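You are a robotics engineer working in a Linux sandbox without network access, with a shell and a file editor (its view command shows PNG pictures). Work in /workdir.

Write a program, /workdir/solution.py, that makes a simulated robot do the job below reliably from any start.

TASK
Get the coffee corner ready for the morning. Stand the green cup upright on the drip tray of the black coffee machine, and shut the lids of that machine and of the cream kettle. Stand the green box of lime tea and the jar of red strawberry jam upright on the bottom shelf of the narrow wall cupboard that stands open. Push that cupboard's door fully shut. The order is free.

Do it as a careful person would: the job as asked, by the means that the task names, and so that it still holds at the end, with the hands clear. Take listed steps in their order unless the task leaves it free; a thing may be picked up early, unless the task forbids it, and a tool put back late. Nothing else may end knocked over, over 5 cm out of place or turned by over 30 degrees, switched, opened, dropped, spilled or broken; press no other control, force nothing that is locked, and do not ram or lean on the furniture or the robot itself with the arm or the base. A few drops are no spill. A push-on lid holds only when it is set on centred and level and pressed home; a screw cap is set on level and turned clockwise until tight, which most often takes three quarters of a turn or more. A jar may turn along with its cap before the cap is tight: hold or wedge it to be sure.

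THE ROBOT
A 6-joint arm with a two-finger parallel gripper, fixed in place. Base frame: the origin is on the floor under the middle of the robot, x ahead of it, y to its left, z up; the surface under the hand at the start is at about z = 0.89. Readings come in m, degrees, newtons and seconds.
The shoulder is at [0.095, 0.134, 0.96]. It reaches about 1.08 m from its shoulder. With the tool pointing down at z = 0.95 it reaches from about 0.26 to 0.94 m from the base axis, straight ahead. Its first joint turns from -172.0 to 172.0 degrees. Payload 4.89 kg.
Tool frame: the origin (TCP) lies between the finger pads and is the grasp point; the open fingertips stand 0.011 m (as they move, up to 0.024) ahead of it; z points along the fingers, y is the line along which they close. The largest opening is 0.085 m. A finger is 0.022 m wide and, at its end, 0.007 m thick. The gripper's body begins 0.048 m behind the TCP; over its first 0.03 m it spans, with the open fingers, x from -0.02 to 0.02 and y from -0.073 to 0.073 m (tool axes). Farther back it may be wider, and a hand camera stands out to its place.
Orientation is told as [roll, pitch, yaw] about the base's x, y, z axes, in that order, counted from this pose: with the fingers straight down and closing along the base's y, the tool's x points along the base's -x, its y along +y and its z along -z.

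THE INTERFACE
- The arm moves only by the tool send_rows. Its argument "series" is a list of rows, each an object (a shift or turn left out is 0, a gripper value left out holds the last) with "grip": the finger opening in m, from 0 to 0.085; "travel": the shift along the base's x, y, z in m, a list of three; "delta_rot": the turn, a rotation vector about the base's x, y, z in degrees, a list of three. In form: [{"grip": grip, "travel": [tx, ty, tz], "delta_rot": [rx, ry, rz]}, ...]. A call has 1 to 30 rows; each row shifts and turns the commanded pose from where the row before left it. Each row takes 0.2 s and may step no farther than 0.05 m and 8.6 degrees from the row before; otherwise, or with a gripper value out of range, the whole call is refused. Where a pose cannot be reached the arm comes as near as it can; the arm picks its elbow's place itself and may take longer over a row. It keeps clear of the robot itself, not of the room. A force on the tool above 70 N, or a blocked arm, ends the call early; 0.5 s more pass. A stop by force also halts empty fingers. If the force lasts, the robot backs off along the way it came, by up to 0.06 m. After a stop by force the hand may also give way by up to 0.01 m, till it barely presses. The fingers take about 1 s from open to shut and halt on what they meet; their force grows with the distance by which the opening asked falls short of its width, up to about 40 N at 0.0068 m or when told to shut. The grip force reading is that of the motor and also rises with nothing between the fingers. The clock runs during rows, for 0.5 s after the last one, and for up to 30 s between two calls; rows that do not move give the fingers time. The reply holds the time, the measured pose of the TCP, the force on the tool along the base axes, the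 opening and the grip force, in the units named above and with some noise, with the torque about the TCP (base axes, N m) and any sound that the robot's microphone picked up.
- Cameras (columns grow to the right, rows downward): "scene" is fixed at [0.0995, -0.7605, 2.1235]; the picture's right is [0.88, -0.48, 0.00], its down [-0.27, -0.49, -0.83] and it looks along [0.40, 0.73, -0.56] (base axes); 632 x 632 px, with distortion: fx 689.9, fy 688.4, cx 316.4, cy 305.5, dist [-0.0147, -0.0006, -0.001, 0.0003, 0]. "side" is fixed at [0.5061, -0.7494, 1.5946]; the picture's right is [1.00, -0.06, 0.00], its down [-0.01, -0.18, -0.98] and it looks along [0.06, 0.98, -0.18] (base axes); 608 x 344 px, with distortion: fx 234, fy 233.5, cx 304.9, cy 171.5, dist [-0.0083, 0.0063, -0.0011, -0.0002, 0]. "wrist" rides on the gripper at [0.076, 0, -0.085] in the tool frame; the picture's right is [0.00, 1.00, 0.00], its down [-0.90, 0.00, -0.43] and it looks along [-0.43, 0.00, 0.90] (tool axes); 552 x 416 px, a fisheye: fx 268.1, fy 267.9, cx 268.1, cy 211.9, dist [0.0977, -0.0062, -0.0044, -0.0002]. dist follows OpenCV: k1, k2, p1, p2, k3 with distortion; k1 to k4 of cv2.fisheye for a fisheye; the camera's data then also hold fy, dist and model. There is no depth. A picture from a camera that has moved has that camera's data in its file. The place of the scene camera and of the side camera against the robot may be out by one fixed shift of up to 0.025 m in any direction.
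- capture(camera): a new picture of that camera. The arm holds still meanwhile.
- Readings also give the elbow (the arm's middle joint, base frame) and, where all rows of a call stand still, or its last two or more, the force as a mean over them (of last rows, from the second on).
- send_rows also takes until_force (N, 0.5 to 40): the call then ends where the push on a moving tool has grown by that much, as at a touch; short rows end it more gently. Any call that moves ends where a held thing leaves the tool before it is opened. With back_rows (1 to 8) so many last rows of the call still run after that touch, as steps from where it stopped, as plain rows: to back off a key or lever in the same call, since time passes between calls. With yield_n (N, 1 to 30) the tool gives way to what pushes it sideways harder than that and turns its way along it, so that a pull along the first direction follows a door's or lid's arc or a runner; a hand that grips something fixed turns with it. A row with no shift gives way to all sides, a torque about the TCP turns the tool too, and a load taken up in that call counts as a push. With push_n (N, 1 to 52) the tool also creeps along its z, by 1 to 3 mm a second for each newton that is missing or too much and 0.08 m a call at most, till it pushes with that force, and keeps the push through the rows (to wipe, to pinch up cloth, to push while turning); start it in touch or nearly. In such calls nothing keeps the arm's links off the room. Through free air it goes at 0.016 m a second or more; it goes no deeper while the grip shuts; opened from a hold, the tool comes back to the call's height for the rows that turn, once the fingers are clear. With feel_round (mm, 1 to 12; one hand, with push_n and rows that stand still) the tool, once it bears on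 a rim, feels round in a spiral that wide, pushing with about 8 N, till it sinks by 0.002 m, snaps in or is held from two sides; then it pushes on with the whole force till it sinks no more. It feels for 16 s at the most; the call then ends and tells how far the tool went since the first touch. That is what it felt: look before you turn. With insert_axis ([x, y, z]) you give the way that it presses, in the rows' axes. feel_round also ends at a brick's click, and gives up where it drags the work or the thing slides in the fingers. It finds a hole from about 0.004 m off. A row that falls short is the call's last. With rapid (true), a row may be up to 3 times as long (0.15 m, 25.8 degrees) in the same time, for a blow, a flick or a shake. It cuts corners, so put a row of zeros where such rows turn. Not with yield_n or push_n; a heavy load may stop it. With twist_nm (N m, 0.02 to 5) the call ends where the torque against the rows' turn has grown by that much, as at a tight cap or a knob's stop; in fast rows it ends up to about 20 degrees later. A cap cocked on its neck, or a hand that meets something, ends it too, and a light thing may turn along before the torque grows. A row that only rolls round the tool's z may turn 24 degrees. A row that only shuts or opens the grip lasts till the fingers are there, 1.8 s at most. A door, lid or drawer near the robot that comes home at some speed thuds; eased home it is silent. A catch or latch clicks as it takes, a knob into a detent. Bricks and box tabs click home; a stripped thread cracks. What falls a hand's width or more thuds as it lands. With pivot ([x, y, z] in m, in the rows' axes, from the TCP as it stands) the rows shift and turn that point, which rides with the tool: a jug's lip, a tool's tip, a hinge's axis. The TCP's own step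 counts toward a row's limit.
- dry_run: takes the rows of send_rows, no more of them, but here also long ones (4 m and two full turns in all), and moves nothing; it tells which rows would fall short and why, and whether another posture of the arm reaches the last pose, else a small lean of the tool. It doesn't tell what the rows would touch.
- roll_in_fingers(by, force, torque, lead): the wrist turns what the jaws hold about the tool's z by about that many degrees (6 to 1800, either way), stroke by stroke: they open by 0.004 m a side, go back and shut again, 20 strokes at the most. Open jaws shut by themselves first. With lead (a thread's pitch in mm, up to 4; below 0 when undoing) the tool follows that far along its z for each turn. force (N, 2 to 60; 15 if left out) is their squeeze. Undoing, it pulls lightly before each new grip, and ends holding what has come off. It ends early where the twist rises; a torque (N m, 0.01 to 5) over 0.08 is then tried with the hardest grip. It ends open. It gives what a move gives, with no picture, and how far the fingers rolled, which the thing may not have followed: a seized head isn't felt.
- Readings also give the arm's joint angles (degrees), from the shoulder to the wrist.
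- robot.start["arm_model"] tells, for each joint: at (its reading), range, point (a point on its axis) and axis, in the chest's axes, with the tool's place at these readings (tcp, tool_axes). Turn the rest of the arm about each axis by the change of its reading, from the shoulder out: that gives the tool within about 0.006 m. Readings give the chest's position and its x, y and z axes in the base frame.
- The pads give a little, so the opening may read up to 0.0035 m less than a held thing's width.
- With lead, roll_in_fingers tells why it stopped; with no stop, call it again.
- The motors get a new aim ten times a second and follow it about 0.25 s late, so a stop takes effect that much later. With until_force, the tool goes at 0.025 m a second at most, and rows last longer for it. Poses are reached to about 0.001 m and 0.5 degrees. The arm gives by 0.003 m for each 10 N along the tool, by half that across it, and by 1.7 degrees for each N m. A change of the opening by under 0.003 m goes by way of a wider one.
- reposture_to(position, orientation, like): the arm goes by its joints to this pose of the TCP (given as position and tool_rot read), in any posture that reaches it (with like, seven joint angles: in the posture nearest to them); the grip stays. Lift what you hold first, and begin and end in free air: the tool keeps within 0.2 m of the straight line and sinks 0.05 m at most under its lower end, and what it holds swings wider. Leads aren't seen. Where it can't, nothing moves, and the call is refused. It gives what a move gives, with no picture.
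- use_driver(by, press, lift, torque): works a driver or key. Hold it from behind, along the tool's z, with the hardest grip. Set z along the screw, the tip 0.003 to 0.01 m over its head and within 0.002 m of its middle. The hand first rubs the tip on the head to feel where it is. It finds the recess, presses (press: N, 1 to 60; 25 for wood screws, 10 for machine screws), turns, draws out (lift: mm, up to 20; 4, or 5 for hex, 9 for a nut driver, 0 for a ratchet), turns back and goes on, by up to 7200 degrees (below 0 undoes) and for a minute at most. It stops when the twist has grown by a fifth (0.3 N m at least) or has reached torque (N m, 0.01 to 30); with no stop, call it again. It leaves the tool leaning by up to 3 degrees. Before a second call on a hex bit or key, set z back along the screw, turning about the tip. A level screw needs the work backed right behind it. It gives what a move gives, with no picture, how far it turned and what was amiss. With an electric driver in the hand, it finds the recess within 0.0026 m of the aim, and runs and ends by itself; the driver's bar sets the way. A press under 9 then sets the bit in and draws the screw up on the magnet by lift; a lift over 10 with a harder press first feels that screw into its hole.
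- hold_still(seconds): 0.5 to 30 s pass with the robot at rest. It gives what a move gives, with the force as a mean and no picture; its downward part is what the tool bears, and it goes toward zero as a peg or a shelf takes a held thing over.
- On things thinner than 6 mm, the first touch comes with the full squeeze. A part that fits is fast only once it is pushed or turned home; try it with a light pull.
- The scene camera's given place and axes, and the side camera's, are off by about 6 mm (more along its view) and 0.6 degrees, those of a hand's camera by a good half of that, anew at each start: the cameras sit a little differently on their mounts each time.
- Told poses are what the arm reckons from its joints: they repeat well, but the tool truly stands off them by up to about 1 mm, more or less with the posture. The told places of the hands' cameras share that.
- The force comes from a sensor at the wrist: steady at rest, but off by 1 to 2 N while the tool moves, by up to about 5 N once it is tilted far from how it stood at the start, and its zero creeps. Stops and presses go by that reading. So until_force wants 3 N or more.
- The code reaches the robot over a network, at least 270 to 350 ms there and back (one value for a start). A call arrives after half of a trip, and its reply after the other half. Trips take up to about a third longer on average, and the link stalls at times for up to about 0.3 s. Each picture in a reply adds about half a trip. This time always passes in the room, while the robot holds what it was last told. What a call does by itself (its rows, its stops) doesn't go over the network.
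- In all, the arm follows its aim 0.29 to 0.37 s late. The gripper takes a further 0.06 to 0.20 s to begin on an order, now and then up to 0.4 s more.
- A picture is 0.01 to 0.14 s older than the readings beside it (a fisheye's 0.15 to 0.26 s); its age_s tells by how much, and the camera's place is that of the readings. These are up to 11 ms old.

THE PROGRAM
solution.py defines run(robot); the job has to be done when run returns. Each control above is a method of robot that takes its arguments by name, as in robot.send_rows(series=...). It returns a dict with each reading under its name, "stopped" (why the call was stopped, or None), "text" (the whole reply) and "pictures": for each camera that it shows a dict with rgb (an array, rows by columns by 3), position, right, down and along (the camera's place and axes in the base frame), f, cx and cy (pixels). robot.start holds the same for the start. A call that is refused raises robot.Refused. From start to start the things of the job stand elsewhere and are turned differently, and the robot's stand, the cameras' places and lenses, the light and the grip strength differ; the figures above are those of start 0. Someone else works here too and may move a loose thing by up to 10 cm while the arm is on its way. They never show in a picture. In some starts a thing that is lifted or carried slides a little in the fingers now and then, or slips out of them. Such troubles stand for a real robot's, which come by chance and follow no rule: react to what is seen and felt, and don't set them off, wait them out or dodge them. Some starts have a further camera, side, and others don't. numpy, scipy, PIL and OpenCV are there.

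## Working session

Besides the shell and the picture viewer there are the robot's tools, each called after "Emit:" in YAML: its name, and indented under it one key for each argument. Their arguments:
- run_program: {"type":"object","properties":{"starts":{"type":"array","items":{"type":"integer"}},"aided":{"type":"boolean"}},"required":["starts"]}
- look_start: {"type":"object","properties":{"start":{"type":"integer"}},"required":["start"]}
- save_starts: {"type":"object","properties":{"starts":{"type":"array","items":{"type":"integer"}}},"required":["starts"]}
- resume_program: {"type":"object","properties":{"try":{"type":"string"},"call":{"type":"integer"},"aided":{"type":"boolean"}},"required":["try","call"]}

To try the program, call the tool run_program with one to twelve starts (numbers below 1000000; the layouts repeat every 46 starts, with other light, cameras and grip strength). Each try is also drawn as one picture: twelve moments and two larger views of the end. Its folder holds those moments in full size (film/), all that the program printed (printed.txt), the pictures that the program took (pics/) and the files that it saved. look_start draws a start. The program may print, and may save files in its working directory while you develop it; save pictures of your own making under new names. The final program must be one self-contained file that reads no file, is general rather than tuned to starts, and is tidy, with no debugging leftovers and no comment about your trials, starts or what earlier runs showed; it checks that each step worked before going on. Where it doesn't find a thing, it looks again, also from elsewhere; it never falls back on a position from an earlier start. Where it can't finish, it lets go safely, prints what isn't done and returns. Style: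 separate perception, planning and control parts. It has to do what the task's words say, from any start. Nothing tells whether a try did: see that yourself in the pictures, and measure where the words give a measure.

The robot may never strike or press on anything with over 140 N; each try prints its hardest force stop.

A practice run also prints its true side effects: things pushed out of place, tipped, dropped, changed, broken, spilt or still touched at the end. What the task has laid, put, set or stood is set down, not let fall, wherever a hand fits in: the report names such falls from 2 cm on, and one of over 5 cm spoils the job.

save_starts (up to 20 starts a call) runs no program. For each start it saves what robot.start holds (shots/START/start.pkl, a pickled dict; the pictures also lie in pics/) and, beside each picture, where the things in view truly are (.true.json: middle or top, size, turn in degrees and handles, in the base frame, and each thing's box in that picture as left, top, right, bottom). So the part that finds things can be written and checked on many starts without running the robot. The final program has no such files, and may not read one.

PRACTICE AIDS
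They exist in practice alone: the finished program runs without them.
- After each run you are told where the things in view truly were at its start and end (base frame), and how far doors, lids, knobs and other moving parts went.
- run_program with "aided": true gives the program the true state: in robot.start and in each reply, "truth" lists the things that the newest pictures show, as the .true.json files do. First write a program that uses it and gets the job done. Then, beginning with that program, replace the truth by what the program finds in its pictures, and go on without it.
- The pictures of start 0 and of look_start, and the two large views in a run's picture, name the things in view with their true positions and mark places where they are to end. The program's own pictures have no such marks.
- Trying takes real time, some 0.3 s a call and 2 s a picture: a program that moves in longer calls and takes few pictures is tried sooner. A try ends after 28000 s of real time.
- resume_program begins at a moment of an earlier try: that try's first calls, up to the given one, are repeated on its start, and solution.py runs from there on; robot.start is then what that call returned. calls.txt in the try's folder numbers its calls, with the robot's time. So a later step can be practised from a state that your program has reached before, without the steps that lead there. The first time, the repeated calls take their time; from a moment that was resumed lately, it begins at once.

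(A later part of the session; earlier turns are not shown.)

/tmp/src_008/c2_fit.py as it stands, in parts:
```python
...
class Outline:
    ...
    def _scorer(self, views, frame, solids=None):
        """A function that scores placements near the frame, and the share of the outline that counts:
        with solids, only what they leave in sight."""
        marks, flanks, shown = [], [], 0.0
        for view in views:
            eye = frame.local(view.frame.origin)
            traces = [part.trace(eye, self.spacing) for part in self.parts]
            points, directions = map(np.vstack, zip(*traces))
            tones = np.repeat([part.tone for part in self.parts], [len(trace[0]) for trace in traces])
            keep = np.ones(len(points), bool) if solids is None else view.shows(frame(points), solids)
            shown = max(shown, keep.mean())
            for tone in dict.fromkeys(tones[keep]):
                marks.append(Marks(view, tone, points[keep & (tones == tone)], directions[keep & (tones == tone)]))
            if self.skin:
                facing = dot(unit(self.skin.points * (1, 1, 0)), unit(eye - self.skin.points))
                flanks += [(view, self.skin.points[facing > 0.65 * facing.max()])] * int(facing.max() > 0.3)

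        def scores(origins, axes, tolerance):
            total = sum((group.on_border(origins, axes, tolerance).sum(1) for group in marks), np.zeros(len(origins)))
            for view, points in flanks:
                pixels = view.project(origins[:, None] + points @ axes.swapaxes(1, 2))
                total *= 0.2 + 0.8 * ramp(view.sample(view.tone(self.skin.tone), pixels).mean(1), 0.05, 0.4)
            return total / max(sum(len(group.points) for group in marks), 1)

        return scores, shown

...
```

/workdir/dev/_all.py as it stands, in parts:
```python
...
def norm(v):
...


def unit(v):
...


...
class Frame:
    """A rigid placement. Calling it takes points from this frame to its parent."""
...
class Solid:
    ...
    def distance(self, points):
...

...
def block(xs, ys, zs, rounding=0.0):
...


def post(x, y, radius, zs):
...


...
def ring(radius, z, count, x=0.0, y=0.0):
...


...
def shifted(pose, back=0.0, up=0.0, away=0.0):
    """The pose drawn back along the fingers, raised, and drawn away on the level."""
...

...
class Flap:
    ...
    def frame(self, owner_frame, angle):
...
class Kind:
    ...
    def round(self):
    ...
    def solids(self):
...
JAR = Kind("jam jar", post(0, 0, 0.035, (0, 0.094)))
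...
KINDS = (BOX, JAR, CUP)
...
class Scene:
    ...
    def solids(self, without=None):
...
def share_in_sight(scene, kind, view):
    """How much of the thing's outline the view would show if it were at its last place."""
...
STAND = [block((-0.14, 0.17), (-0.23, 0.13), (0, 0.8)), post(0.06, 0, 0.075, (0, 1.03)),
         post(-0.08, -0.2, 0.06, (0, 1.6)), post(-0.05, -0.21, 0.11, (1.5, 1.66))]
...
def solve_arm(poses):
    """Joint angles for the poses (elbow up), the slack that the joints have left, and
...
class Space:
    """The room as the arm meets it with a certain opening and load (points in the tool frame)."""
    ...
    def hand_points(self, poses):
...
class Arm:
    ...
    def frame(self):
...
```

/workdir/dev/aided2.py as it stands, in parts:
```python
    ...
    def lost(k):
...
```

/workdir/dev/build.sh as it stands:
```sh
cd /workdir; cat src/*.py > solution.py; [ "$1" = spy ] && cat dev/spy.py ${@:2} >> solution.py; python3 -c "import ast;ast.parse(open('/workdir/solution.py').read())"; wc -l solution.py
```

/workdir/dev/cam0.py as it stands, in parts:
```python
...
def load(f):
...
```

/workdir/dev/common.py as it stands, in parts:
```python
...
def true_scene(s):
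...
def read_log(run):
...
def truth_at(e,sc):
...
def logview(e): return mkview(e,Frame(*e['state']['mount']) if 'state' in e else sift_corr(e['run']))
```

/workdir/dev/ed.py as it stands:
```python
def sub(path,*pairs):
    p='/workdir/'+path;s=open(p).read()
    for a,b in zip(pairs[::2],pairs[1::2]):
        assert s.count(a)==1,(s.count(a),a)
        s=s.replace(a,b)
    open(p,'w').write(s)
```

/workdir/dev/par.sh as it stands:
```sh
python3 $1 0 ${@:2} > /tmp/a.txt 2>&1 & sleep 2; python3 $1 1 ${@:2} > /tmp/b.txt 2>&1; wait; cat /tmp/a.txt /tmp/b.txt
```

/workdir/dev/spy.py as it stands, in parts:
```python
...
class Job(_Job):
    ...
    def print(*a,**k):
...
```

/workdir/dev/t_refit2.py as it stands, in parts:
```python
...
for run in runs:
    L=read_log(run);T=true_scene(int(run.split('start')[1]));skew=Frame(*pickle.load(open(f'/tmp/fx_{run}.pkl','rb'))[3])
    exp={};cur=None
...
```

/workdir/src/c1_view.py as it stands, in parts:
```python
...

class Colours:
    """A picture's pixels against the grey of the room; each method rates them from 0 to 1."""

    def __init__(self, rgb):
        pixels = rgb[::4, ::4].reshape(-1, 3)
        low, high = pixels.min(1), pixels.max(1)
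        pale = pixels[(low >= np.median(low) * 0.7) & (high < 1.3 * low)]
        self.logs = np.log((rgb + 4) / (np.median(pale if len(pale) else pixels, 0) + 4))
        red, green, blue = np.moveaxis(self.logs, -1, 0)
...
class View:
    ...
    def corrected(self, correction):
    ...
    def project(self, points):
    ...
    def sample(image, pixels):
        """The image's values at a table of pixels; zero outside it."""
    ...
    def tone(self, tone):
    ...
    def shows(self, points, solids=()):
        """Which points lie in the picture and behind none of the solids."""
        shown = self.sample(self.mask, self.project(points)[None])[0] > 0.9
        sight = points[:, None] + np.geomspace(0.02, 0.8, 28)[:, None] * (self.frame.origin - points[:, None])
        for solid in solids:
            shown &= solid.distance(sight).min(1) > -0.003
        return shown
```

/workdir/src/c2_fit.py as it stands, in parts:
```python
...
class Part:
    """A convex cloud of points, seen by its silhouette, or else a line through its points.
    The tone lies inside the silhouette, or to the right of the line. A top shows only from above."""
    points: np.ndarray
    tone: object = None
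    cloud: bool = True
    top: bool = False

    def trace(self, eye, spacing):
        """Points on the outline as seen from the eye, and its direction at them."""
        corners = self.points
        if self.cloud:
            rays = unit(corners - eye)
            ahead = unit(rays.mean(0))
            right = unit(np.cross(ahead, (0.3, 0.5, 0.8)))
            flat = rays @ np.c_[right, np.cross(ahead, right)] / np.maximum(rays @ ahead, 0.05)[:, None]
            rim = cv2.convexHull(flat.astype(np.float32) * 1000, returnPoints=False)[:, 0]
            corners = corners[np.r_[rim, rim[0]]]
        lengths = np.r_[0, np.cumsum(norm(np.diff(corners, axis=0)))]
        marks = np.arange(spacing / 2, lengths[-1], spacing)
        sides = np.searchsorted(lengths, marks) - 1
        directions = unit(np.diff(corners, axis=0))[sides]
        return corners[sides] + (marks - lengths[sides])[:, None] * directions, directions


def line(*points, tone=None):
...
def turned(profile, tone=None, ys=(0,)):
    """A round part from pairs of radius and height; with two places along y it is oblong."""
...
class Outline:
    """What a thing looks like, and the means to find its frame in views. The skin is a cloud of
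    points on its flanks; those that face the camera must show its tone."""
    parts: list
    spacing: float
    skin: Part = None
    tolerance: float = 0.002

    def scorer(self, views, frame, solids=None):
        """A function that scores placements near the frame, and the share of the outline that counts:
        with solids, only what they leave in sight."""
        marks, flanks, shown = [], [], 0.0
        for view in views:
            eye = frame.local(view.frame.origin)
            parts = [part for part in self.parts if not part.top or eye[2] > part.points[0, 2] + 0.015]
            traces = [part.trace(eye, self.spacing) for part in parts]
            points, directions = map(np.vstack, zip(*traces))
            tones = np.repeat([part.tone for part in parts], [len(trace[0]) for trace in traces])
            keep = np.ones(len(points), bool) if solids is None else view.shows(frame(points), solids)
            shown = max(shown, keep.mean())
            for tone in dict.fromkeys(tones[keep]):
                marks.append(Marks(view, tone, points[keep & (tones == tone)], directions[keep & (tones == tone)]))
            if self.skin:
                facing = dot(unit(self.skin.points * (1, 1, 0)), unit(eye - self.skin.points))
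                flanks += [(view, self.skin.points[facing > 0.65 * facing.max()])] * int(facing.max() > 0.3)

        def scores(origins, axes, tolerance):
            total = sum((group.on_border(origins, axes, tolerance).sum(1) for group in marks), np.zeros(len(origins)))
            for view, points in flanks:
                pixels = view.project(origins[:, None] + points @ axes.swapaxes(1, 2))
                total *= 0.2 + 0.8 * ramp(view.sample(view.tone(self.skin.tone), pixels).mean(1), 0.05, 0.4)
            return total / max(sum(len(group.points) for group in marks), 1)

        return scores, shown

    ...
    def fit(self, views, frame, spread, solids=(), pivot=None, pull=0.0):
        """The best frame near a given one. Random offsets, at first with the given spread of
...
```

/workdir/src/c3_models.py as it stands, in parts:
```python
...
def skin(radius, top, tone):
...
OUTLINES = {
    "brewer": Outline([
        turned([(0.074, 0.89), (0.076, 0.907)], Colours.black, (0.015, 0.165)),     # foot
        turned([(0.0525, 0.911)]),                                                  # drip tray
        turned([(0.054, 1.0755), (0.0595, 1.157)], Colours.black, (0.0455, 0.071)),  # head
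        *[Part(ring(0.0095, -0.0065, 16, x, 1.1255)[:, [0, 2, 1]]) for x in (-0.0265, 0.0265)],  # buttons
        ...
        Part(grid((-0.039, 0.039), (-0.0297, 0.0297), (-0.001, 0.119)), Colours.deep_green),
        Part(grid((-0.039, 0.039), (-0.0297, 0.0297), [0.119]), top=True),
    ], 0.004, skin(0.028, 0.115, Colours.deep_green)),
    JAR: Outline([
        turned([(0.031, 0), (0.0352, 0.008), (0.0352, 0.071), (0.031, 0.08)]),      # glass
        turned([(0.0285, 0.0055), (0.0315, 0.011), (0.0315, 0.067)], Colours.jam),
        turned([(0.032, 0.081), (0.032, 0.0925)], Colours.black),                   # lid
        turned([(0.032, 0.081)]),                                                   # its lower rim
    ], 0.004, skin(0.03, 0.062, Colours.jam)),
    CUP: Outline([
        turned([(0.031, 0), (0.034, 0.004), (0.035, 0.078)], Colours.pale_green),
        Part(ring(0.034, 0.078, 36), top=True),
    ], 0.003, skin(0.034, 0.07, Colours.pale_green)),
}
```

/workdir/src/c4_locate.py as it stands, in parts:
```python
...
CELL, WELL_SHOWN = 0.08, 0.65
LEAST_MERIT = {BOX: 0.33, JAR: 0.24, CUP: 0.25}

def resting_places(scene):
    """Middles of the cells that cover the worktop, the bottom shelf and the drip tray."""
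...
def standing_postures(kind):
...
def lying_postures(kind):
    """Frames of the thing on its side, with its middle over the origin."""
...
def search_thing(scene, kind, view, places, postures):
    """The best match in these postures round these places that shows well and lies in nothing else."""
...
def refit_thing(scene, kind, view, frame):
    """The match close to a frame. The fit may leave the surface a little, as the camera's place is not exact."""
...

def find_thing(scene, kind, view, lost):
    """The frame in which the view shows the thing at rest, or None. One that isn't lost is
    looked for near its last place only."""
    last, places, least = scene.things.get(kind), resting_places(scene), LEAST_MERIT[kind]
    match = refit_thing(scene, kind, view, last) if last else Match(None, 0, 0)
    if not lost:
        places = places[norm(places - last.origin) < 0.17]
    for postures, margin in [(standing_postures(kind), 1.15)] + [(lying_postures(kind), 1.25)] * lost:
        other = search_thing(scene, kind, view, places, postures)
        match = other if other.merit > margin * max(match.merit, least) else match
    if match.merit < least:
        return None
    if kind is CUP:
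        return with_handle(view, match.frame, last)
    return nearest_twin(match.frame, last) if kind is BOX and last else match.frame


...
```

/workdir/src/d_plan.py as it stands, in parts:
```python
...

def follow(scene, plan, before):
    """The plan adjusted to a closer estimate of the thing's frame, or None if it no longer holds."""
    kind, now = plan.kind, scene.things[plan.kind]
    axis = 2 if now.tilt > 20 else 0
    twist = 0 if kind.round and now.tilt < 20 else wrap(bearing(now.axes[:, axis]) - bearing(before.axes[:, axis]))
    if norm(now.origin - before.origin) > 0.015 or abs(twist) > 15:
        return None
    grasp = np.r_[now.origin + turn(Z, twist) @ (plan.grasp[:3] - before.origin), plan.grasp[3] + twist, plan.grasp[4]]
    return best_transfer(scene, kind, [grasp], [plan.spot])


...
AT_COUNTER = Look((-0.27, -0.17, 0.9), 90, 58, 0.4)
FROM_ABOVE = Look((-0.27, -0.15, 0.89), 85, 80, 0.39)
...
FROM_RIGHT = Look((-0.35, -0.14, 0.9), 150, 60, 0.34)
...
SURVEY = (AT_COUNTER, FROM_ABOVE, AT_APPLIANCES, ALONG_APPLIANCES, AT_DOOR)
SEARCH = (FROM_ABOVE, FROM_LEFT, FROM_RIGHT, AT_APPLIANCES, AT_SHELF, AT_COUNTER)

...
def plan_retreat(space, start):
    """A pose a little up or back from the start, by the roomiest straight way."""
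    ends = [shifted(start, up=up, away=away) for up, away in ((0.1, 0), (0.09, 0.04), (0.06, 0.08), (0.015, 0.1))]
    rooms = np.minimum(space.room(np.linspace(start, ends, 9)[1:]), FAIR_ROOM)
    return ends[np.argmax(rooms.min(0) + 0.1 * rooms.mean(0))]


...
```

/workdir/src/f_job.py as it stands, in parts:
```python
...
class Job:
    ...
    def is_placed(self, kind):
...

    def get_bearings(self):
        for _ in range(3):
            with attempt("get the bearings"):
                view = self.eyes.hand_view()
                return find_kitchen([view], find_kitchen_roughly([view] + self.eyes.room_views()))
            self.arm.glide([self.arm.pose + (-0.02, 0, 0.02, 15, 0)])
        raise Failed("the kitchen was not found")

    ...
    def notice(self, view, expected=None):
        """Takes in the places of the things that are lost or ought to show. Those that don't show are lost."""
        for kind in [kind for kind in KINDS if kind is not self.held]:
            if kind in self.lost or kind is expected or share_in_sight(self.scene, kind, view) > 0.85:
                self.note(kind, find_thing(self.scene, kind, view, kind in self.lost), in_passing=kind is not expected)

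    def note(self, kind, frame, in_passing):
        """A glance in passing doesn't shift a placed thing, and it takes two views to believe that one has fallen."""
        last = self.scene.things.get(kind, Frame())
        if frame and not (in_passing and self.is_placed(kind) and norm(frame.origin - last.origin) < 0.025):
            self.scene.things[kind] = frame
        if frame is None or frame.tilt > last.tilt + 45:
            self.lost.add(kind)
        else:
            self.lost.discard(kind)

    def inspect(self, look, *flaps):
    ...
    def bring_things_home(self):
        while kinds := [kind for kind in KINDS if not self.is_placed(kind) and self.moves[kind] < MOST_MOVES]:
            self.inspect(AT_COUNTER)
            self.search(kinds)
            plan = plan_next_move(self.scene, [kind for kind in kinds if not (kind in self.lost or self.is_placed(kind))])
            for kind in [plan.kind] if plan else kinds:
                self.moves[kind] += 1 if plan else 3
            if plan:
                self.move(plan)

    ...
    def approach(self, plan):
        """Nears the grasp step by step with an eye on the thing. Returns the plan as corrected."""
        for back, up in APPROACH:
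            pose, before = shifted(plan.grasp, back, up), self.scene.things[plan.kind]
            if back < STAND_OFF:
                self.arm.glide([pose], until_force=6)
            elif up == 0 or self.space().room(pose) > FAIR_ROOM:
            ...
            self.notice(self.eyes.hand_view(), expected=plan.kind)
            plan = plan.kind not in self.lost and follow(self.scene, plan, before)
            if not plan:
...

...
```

View /tmp/m.png

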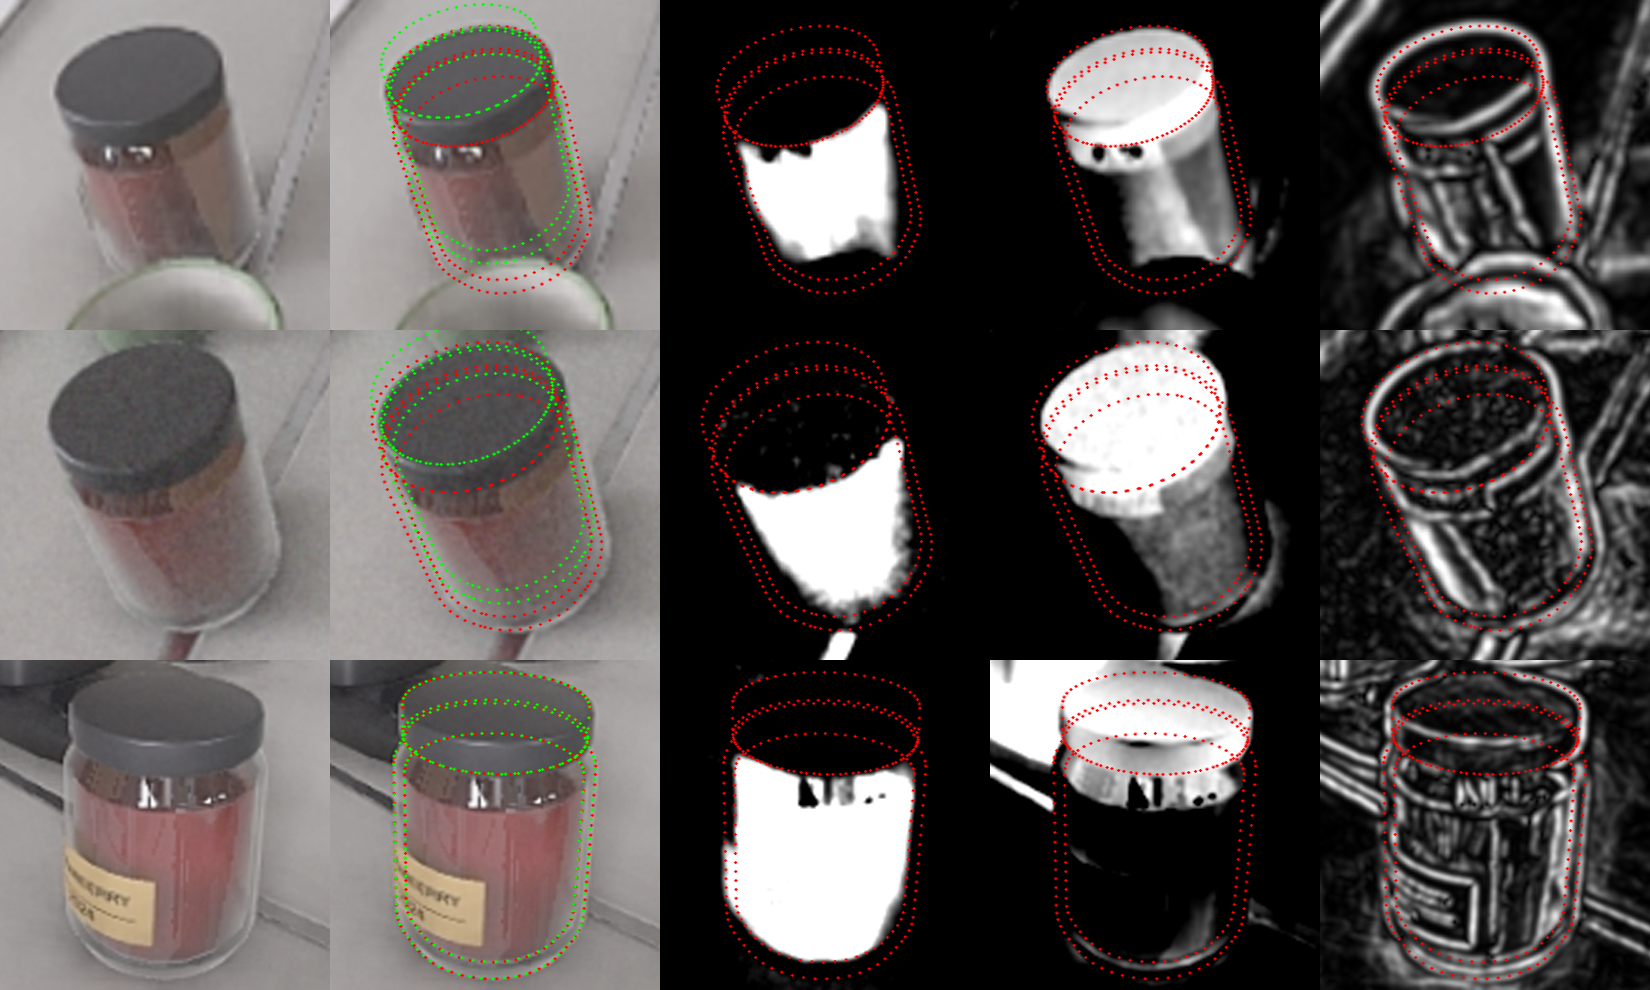

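```bash
cd /workdir/dev; python3 - <<'E'
from ed import sub
sub('src/c2_fit.py',
''' A top shows only from above."""''','"""','''    top: bool = False
''','',
'''    def trace(self, eye, spacing):
        """Points on the outline as seen from the eye, and its direction at them."""''','''    def trace(self, eye, spacing, opaque=()):
        """Points of the outline that the eye sees past the opaque solids, and its direction at them."""''',
'''        return corners[sides] + (marks - lengths[sides])[:, None] * directions, directions
''','''        points = corners[sides] + (marks - lengths[sides])[:, None] * directions
        seen = in_sight(points, eye, opaque, 0.001)
        return points[seen], directions[seen]
''',
'''            parts = [part for part in self.parts if not part.top or eye[2] > part.points[0, 2] + 0.015]
            traces = [part.trace(eye, self.spacing) for part in parts]
''','''            traces = [part.trace(eye, self.spacing, self.opaque) for part in self.parts]
''','np.repeat([part.tone for part in parts]','np.repeat([part.tone for part in self.parts]',
'''    points on its flanks; those that face the camera must show its tone."""''','''    points on its flanks; those that face the camera must show its tone. Opaque solids hide its far side."""''',
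'''    skin: Part = None
''','''    skin: Part = None
    opaque: tuple = ()
''')
sub('src/c1_view.py','''class Colours:''','''def in_sight(points, eye, solids, depth):
    """For which points the line to the eye runs no deeper than this through any of the solids."""
    seen = np.ones(len(points), bool)
    for solid in solids:
        sight = points[:, None] + np.geomspace(0.015, 0.8, 28)[:, None] * (eye - points[:, None])
        seen &= solid.distance(sight).min(1) > -depth
    return seen


class Colours:''',
'''        shown = self.sample(self.mask, self.project(points)[None])[0] > 0.9
        sight = points[:, None] + np.geomspace(0.02, 0.8, 28)[:, None] * (self.frame.origin - points[:, None])
        for solid in solids:
            shown &= solid.distance(sight).min(1) > -0.003
        return shown
''','''        in_picture = self.sample(self.mask, self.project(points)[None])[0] > 0.9
        return in_picture & in_sight(points, self.frame.origin, solids, 0.003)
''')
sub('src/c3_models.py','''[0.119]), top=True),''','''[0.119])),                    # top''',
'''Part(ring(0.034, 0.078, 36), top=True),''','''turned([(0.034, 0.078)]),                                                   # mouth''',
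'skin(0.028, 0.115, Colours.deep_green))','skin(0.028, 0.115, Colours.deep_green), (block((-0.039, 0.039), (-0.029, 0.029), (0, 0.119)),))',
'''        turned([(0.032, 0.081)]),                                                   # its lower rim''',
'''        line(*ring(0.032, 0.081, 72), tone=Colours.jam),                            # its lower rim''',
'skin(0.03, 0.062, Colours.jam))','skin(0.03, 0.062, Colours.jam), (post(0, 0, 0.032, (0.081, 0.0925)), post(0, 0, 0.03, (0.07, 0.09))))',
'skin(0.034, 0.07, Colours.pale_green))','skin(0.034, 0.07, Colours.pale_green), (post(0, 0, 0.034, (0.004, 0.078)),))')
E
cd ..; cat > dev/t_rate.py <<'E'
from common import *
import importlib.util
# for every picture and well shown thing: score at the truth, refits from far priors (wrong optimum rate), old vs new models
half=int(sys.argv[1]);runs=sorted(os.path.basename(r) for g in('008_*','010_*') for r in glob.glob('runs/'+g))[half::2]
O=OUTLINES[JAR];P=O.parts
VAR={JAR:{'old':replace(O,opaque=(),parts=P[:3]+[turned([(0.032,0.081)])]),'occ':replace(O,parts=P[:3]+[turned([(0.032,0.081)])]),'new':O,'rev':replace(O,parts=P[:3]+[replace(P[3],points=P[3].points[::-1])]),
 'new+top':replace(O,parts=P+[turned([(0.0315,0.0925)])])}}
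R={}
for run in runs:
    L=read_log(run);T=true_scene(int(run.split('start')[1]));skew=Frame(*pickle.load(open(f'/tmp/fx_{run}.pkl','rb'))[3]) if run<'009' else Frame()
    for i,e in enumerate(L):
        T=truth_at(e,T)
        if e['state']['held'] or 'survey' in e['tag'] or i%2: continue
        v=logview(e).corrected(skew)
        for k in VAR:
            t=T.things[k];so=T.solids(without=k)
            if share_in_sight(T,k,v)<0.8: continue
            away=unit((t.origin-v.frame.origin)*(1,1,0))
            for n,o in VAR[k].items():
                ms=[o.fit([v],Frame(t.origin+d*away,t.axes),(0.005,0.005,0.0008,0,0,0),so) for d in (0,0.016,-0.016)]
                b=max(ms,key=lambda m:m.merit);R.setdefault((k.name,n),[]).append((norm(b.frame.origin-t.origin)*1000,ms[0].merit))
for k,r in R.items():
    r=np.array(r);print(k,len(r),'err',np.percentile(r[:,0],(50,90,97,100)).round(1),'>8:',(r[:,0]>8).sum(),'merit',np.percentile(r[:,1],(0,3,10,50)).round(2))
E
python3 dev/common.py; time bash dev/par.sh dev/t_rate.py; cat > dev/t1.py <<'E'
from common import *
T=true_scene(99);K=T.kitchen
def parts(p):
    sp=Space([]);j,sl,links=solve_arm(p[None]);h=sp.hand_points(p[None])[0]
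    G={'hand':(h,sp.hand[:,3]),'up':(links[1][0][0],0.066),'fore':(links[2][0][0],0.048),'wr':(links[3][0][0],0.044),'root':(links[0][0][0],0.082)}
    d={f'{n}-{m}':(s.distance(c)-r).min() for n,(c,r) in G.items() for m,s in zip(('plate','sh','mast','head'),STAND) if n!='root'}
    o=sp.hand[:,2]>-0.13
    for n in('up','fore','root'): d['hand-'+n]=(norm(h[o,None]-G[n][0])-sp.hand[o,3,None]-G[n][1]).min()
    for n in('up','fore','root'): d['back-'+n]=(norm(h[~o,None]-G[n][0])-sp.hand[~o,3,None]-G[n][1]).min()
    d['wr-up']=(norm(G['wr'][0][:,None]-G['up'][0])-0.11).min()
    return j[0].round(),round(sl[0],3),' '.join(f'{k}:{v*1000:.0f}' for k,v in sorted(d.items(),key=lambda x:x[1])[:4])
for z in (1.089,1.105,1.116,1.19): print(parts(np.r_[K((-0.524,-0.188,z)),0,30]))
E
python3 dev/t1.py
```

```text
('jam jar', 'old') 41 err [ 4.2  9.5 10.7 14.6] >8: 11 merit [0.35 0.37 0.39 0.47]
('jam jar', 'occ') 41 err [ 3.7  8.1 10.7 12.7] >8: 6 merit [0.47 0.48 0.49 0.56]
('jam jar', 'new') 41 err [ 3.6  8.8 10.  14.3] >8: 6 merit [0.47 0.48 0.48 0.55]
('jam jar', 'rev') 41 err [ 3.3  8.7  9.9 14.3] >8: 8 merit [0.4  0.41 0.43 0.5 ]
('jam jar', 'new+top') 41 err [ 2.5  6.3  9.4 11.3] >8: 2 merit [0.43 0.46 0.47 0.55]
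('jam jar', 'old') 52 err [ 3.3  9.5 10.7 11.2] >8: 11 merit [0.29 0.3  0.35 0.43]
('jam jar', 'occ') 52 err [ 3.1  9.4 10.3 11.9] >8: 9 merit [0.37 0.39 0.42 0.51]
('jam jar', 'new') 52 err [ 3.  10.5 11.7 12.8] >8: 12 merit [0.39 0.4  0.44 0.5 ]
('jam jar', 'rev') 52 err [ 3.1  9.2 10.9 21.9] >8: 10 merit [0.32 0.34 0.37 0.46]
('jam jar', 'new+top') 52 err [2.4 7.5 9.2 9.6] >8: 3 merit [0.39 0.42 0.43 0.48]
(array([ 62., -14., 139., 164., 140.,  44.]), np.float64(0.048), 'up-mast:15 hand-fore:30 fore-mast:32 back-fore:40')
(array([ 62., -16., 138., 160., 140.,  44.]), np.float64(0.051), 'up-mast:3 fore-mast:20 hand-fore:30 back-fore:40')
(array([ 62., -17., 136., 158., 140.,  44.]), np.float64(0.053), 'up-mast:-5 fore-mast:12 hand-fore:30 back-fore:40')
(array([ 62., -22., 128., 144., 140.,  44.]), np.float64(0.055), 'up-mast:-39 fore-mast:-23 hand-fore:30 back-fore:40')
real	3m53.874s
user	5m39.053s
sys	0m1.079s
```

```bash
cd /workdir; python3 - <<'E'
s=open('dev/t_rate.py').read()
a=s.index("VAR={");b=s.index("R={}")
s=s[:a]+'''top=turned([(0.0315,0.0925)]);rim=turned([(0.032,0.081)])
VAR={JAR:{'new+top':replace(O,parts=P+[top]),'occ+top':replace(O,parts=P[:3]+[rim,top]),'nojam':replace(O,parts=[P[0],P[2],P[3],top]),'lid2':replace(O,parts=P+[top,P[2]]),'lid':replace(O,parts=[P[2],top]),'glass':replace(O,parts=[P[0]]),'jam':replace(O,parts=[P[1]]),'rim':replace(O,parts=[P[3]])}}
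'''+s[b:]
s=s.replace("ms[0].merit))","ms[0].merit,(ms[0].frame.origin-t.origin)@away*1000,unit(v.frame.origin-t.origin)[2]))").replace("(0,3,10,50)).round(2))","(0,3,10,50)).round(2),'bias by elev',[np.median(r[(r[:,3]>a)&(r[:,3]<b),2]).round(1).item() for a,b in((0,.45),(.45,.7),(.7,1))])")
open('dev/t_rate.py','w').write(s)
E
time bash dev/par.sh dev/t_rate.py 2>&1 | grep jar
```

```text
('jam jar', 'new+top') 41 err [ 2.5  6.3  9.4 11.3] >8: 2 merit [0.43 0.46 0.47 0.55] bias by elev [2.0, 2.6, 2.6]
('jam jar', 'occ+top') 41 err [ 2.7  5.6  8.2 11.1] >8: 2 merit [0.44 0.45 0.48 0.56] bias by elev [2.3, 2.6, 2.5]
('jam jar', 'nojam') 41 err [ 3.4  8.9 18.8 25.2] >8: 7 merit [0.32 0.34 0.4  0.51] bias by elev [2.9, -0.1, -0.4]
('jam jar', 'lid2') 41 err [ 2.4  6.3  8.7 11.9] >8: 2 merit [0.42 0.42 0.45 0.55] bias by elev [1.9, 2.5, 1.9]
('jam jar', 'lid') 41 err [ 3.3 10.5 34.9 45. ] >8: 6 merit [0.3  0.31 0.35 0.52] bias by elev [3.2, -1.5, -2.5]
('jam jar', 'glass') 41 err [10.6 24.3 29.4 30.3] >8: 23 merit [0.41 0.43 0.45 0.58] bias by elev [5.5, 9.8, 19.3]
('jam jar', 'jam') 41 err [ 6.3 13.3 15.1 18.3] >8: 15 merit [0.42 0.5  0.52 0.69] bias by elev [4.0, 5.6, 5.2]
('jam jar', 'rim') 41 err [ 14.2  54.5  67.4 132.8] >8: 25 merit [0.16 0.17 0.2  0.34] bias by elev [21.9, 1.9, -1.5]
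('jam jar', 'new+top') 52 err [2.4 7.5 9.2 9.6] >8: 3 merit [0.39 0.42 0.43 0.48] bias by elev [2.0, 2.9, -1.2]
('jam jar', 'occ+top') 52 err [2.6 6.9 8.1 8.8] >8: 2 merit [0.39 0.41 0.43 0.49] bias by elev [2.1, 3.2, -1.0]
('jam jar', 'nojam') 52 err [ 3.   8.1 13.2 17.3] >8: 6 merit [0.32 0.35 0.38 0.46] bias by elev [2.4, -0.3, -1.8]
('jam jar', 'lid2') 52 err [ 2.4  6.6  8.6 10.3] >8: 2 merit [0.4  0.4  0.42 0.48] bias by elev [2.0, 2.9, -1.4]
('jam jar', 'lid') 52 err [ 2.7 14.6 31.  50.4] >8: 8 merit [0.02 0.27 0.32 0.49] bias by elev [1.5, -2.0, -2.3]
('jam jar', 'glass') 52 err [10.  22.7 32.  38.9] >8: 32 merit [0.37 0.4  0.42 0.55] bias by elev [6.5, 10.7, 6.4]
('jam jar', 'jam') 52 err [ 4.7 13.5 17.6 19.3] >8: 13 merit [0.33 0.38 0.48 0.64] bias by elev [1.2, 6.3, 5.5]
('jam jar', 'rim') 52 err [ 13.   59.8  82.5 112.9] >8: 29 merit [0.08 0.17 0.21 0.32] bias by elev [33.7, 1.7, -0.5]
real	3m18.734s
user	5m49.799s
sys	0m0.540s
```

```bash
cd /workdir; grep -n "capture wrist inspect" runs/010_start105/calls.log | tail -2; python3 dev/show.py 008_start60:41 010_start105:88,$(grep "capture wrist inspect" runs/010_start105/calls.log | tail -1 | sed 's/ *#\([0-9]*\).*/\1/')
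```

```text
149:  #113 capture wrist inspect>inspect
154:  #115 capture wrist inspect>inspect
```

View /tmp/m.png

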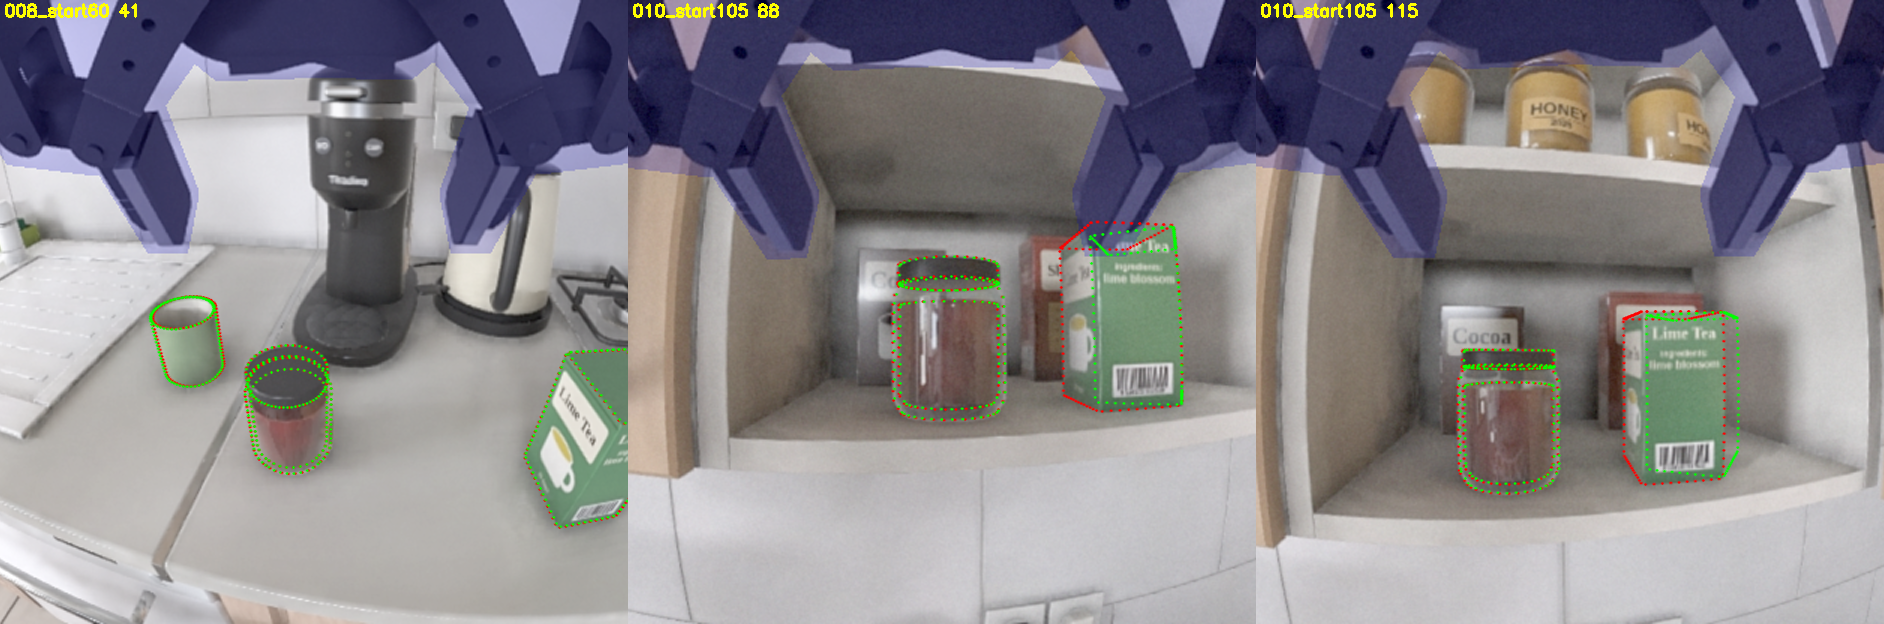

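```bash
cd /workdir/dev; python3 - <<'E'
from ed import sub
sub('src/c3_models.py','''        line(*ring(0.032, 0.081, 72), tone=Colours.jam),                            # its lower rim''',
'''        *[turned([(0.032, z)]) for z in (0.081, 0.0925)],                           # its rims''',
'[(0.0285, 0.0055), (0.0315, 0.011), (0.0315, 0.067)]','[(0.026, 0.006), (0.031, 0.014), (0.0315, 0.067)]')
sub('src/c4_locate.py','''def find_thing(''','''def still_shows(scene, kind, view):
    return refit_thing(scene, kind, view, scene.things[kind]).merit >= LEAST_MERIT[kind]


def find_thing(''')
sub('src/f_job.py','''                self.note(kind, find_thing(self.scene, kind, view, kind in self.lost), in_passing=kind is not expected)

    def note(self, kind, frame, in_passing):
        """A glance in passing doesn't shift a placed thing, and it takes two views to believe that one has fallen."""
        last = self.scene.things.get(kind, Frame())
        if frame and not (in_passing and self.is_placed(kind) and norm(frame.origin - last.origin) < 0.025):
            self.scene.things[kind] = frame
        if frame is None or frame.tilt > last.tilt + 45:
            self.lost.add(kind)
        else:
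            self.lost.discard(kind)
''','''                if kind is expected or not (self.is_placed(kind) and still_shows(self.scene, kind, view)):
                    self.note(kind, find_thing(self.scene, kind, view, kind in self.lost))

    def note(self, kind, frame):
        """It takes two views to be sure that a thing has fallen over."""
        if frame is None or frame.tilt > self.scene.things.get(kind, Frame()).tilt + 45:
            self.lost.add(kind)
        else:
            self.lost.discard(kind)
        if frame:
            self.scene.things[kind] = frame
''',
'''            self.inspect(AT_COUNTER)
''','''            self.inspect(OVERVIEWS[len(self.scene.failed_grasps) % len(OVERVIEWS)])
''','follow(self.scene, plan, before)','follow(self.scene, plan, before, 0.015 + up)')
sub('src/d_plan.py','SEARCH = (','OVERVIEWS = (AT_COUNTER, FROM_ABOVE, FROM_RIGHT)\nSEARCH = (',
'def follow(scene, plan, before):','def follow(scene, plan, before, most_shift):','before.origin) > 0.015 or','before.origin) > most_shift or',
'''    ends = [shifted(start, up=up, away=away) for up, away in ((0.1, 0), (0.09, 0.04), (0.06, 0.08), (0.015, 0.1))]''',
'''    ways = ((0.1, 0), (0.09, 0.04), (0.06, 0.08), (0.015, 0.1), (0.02, 0.04), (0, 0))
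    ends = [shifted(start, up=up, away=away) for up, away in ways]''')
E
cd ..; cat > dev/t_wide.py <<'E'
from common import *
half=int(sys.argv[1]);runs=sorted(os.path.basename(r) for g in os.environ.get('RUNS','008_* 010_*').split() for r in glob.glob('runs/'+g))[half::2]
R={};rng=np.random.default_rng(half)
for run in runs:
    L=read_log(run);T=true_scene(int(run.split('start')[1]));skew=Frame(*pickle.load(open(f'/tmp/fx_{run}.pkl','rb'))[3]) if run<'009' else Frame()
    for i,e in enumerate(L):
        T=truth_at(e,T)
        if e['state']['held'] or 'bearings' in e['tag']: continue
        v=logview(e).corrected(skew)
        for k in KINDS:
            t=T.things[k];sh=share_in_sight(T,k,v)
            if sh>0.85:
                m=refit_thing(T,k,v,t);R.setdefault((k.name,'true'),[]).append((round(m.merit,2),run[4:],e['n']));R.setdefault((k.name,'err'),[]).append((round(norm(m.frame.origin-t.origin)*1000,1),run[4:],e['n']))
            if rng.random()<0.12:
                pl=resting_places(T);pl=pl[norm(pl-t.origin)>0.15]
                for n,po in(('st',standing_postures(k)),('ly',lying_postures(k))):
                    m=search_thing(T,k,v,pl,po);R.setdefault((k.name,'false '+n),[]).append((round(m.merit,2),run[4:],e['n'],round(sh,1)))
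for k,r in sorted(R.items()):
    r.sort(reverse=k[1]!='true');print(k,len(r),r[len(r)//2][0],' '.join('/'.join(str(y).replace('start','') for y in x) for x in r[:6]))
E
python3 dev/common.py; time bash dev/par.sh dev/t_wide.py
```

```text
('cup', 'err') 172 1.5 9.7/105/5 8.6/57/4 6.5/66/4 6.1/95/4 5.9/105/9 5.6/109/4
('cup', 'false ly') 32 0.0 0.48/60/73/1.0 0.45/97/93/1.0 0.44/105/75/1.0 0.43/57/90/1.0 0.37/0/72/1.0 0.34/52/70/1.0
('cup', 'false st') 32 0.0 0.59/60/73/1.0 0.57/52/70/1.0 0.25/97/93/1.0 0.25/66/85/1.0 0.18/60/95/1.0 0.16/105/75/1.0
('cup', 'true') 172 0.5 0.13/57/43 0.28/57/39 0.3/57/41 0.31/0/26 0.33/0/9 0.33/57/37
('jam jar', 'err') 115 1.5 7.9/57/4 7.1/66/4 6.7/105/5 5.0/95/4 3.6/97/69 3.1/66/56
('jam jar', 'false ly') 27 0.0 0.29/95/91/0.0 0.25/105/75/1.0 0.24/60/73/1.0 0.22/60/93/0.0 0.22/105/95/0.0 0.15/97/69/1.0
('jam jar', 'false st') 27 0.0 0.21/60/93/0.0 0.2/60/73/1.0 0.17/97/69/1.0 0.16/105/95/0.0 0.14/95/91/0.0 0.09/105/75/1.0
('jam jar', 'true') 115 0.56 0.4/100/88 0.4/95/13 0.42/95/64 0.43/0/41 0.43/95/39 0.43/95/66
('tea box', 'err') 118 1.4 8.0/66/4 7.3/105/5 5.8/97/112 5.6/95/4 5.5/100/134 5.4/97/14
('tea box', 'false ly') 37 0.0 0.58/60/47/1.0 0.29/57/43/1.0 0.28/52/11/0.7 0.25/66/100/1.0 0.25/0/70/0.8 0.07/0/95/1.0
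('tea box', 'false st') 37 0.0 0.49/60/47/1.0 0.39/57/43/1.0 0.17/66/100/1.0 0.17/52/11/0.7 0.0/97/110/0.0 0.0/97/73/0.0
('tea box', 'true') 118 0.66 0.43/66/40 0.43/66/48 0.44/0/5 0.44/0/68 0.44/105/5 0.44/109/4
('cup', 'err') 204 1.5 5.9/99/4 5.2/55/4 4.7/96/4 4.4/102/44 4.0/107/4 3.6/102/42
('cup', 'false ly') 41 0.0 0.49/93/94/1.0 0.37/62/123/1.0 0.34/62/67/1.0 0.25/96/62/1.0 0.23/55/46/0.0 0.17/102/92/1.0
('cup', 'false st') 41 0.0 0.14/93/65/1.0 0.14/58/37/0.5 0.14/102/92/1.0 0.09/93/94/1.0 0.08/62/67/1.0 0.06/62/123/1.0
('cup', 'true') 204 0.5 0.27/48/119 0.29/55/89 0.31/62/84 0.32/62/114 0.32/62/125 0.33/99/58
('jam jar', 'err') 130 1.2 5.0/96/11 4.6/99/4 3.8/55/4 3.3/93/4 3.2/107/11 3.1/107/44
('jam jar', 'false ly') 37 0.0 0.33/48/68/0.0 0.27/76/38/1.0 0.26/48/64/0.0 0.26/107/97/0.0 0.23/102/94/0.0 0.22/58/39/1.0
('jam jar', 'false st') 37 0.0 0.21/107/95/0.0 0.2/76/89/0.0 0.2/107/97/0.0 0.19/76/38/1.0 0.17/48/68/0.0 0.15/58/88/0.0
('jam jar', 'true') 130 0.48 0.38/107/38 0.39/102/38 0.39/93/39 0.4/58/64 0.41/99/47 0.41/99/56
('tea box', 'err') 173 1.3 8.0/48/117 7.2/99/4 6.2/93/4 5.9/107/11 5.5/48/119 5.1/102/86
('tea box', 'false ly') 48 0.0 0.54/48/119/1.0 0.53/93/41/1.0 0.4/48/117/1.0 0.26/107/4/1.0 0.24/99/88/1.0 0.24/96/4/1.0
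('tea box', 'false st') 48 0.0 0.56/55/93/1.0 0.45/93/41/1.0 0.44/48/117/1.0 0.38/48/119/1.0 0.33/62/157/1.0 0.23/93/39/1.0
('tea box', 'true') 173 0.6 0.35/99/42 0.36/99/51 0.45/48/111 0.46/107/4 0.47/76/11 0.48/107/38
real	5m43.239s
user	9m28.495s
sys	0m1.224s
```

```bash
cd /workdir; sed -i 's/JAR: 0.24, CUP/JAR: 0.29, CUP/' src/c4_locate.py; bash dev/build.sh spy
```

```text
1767 solution.py
```

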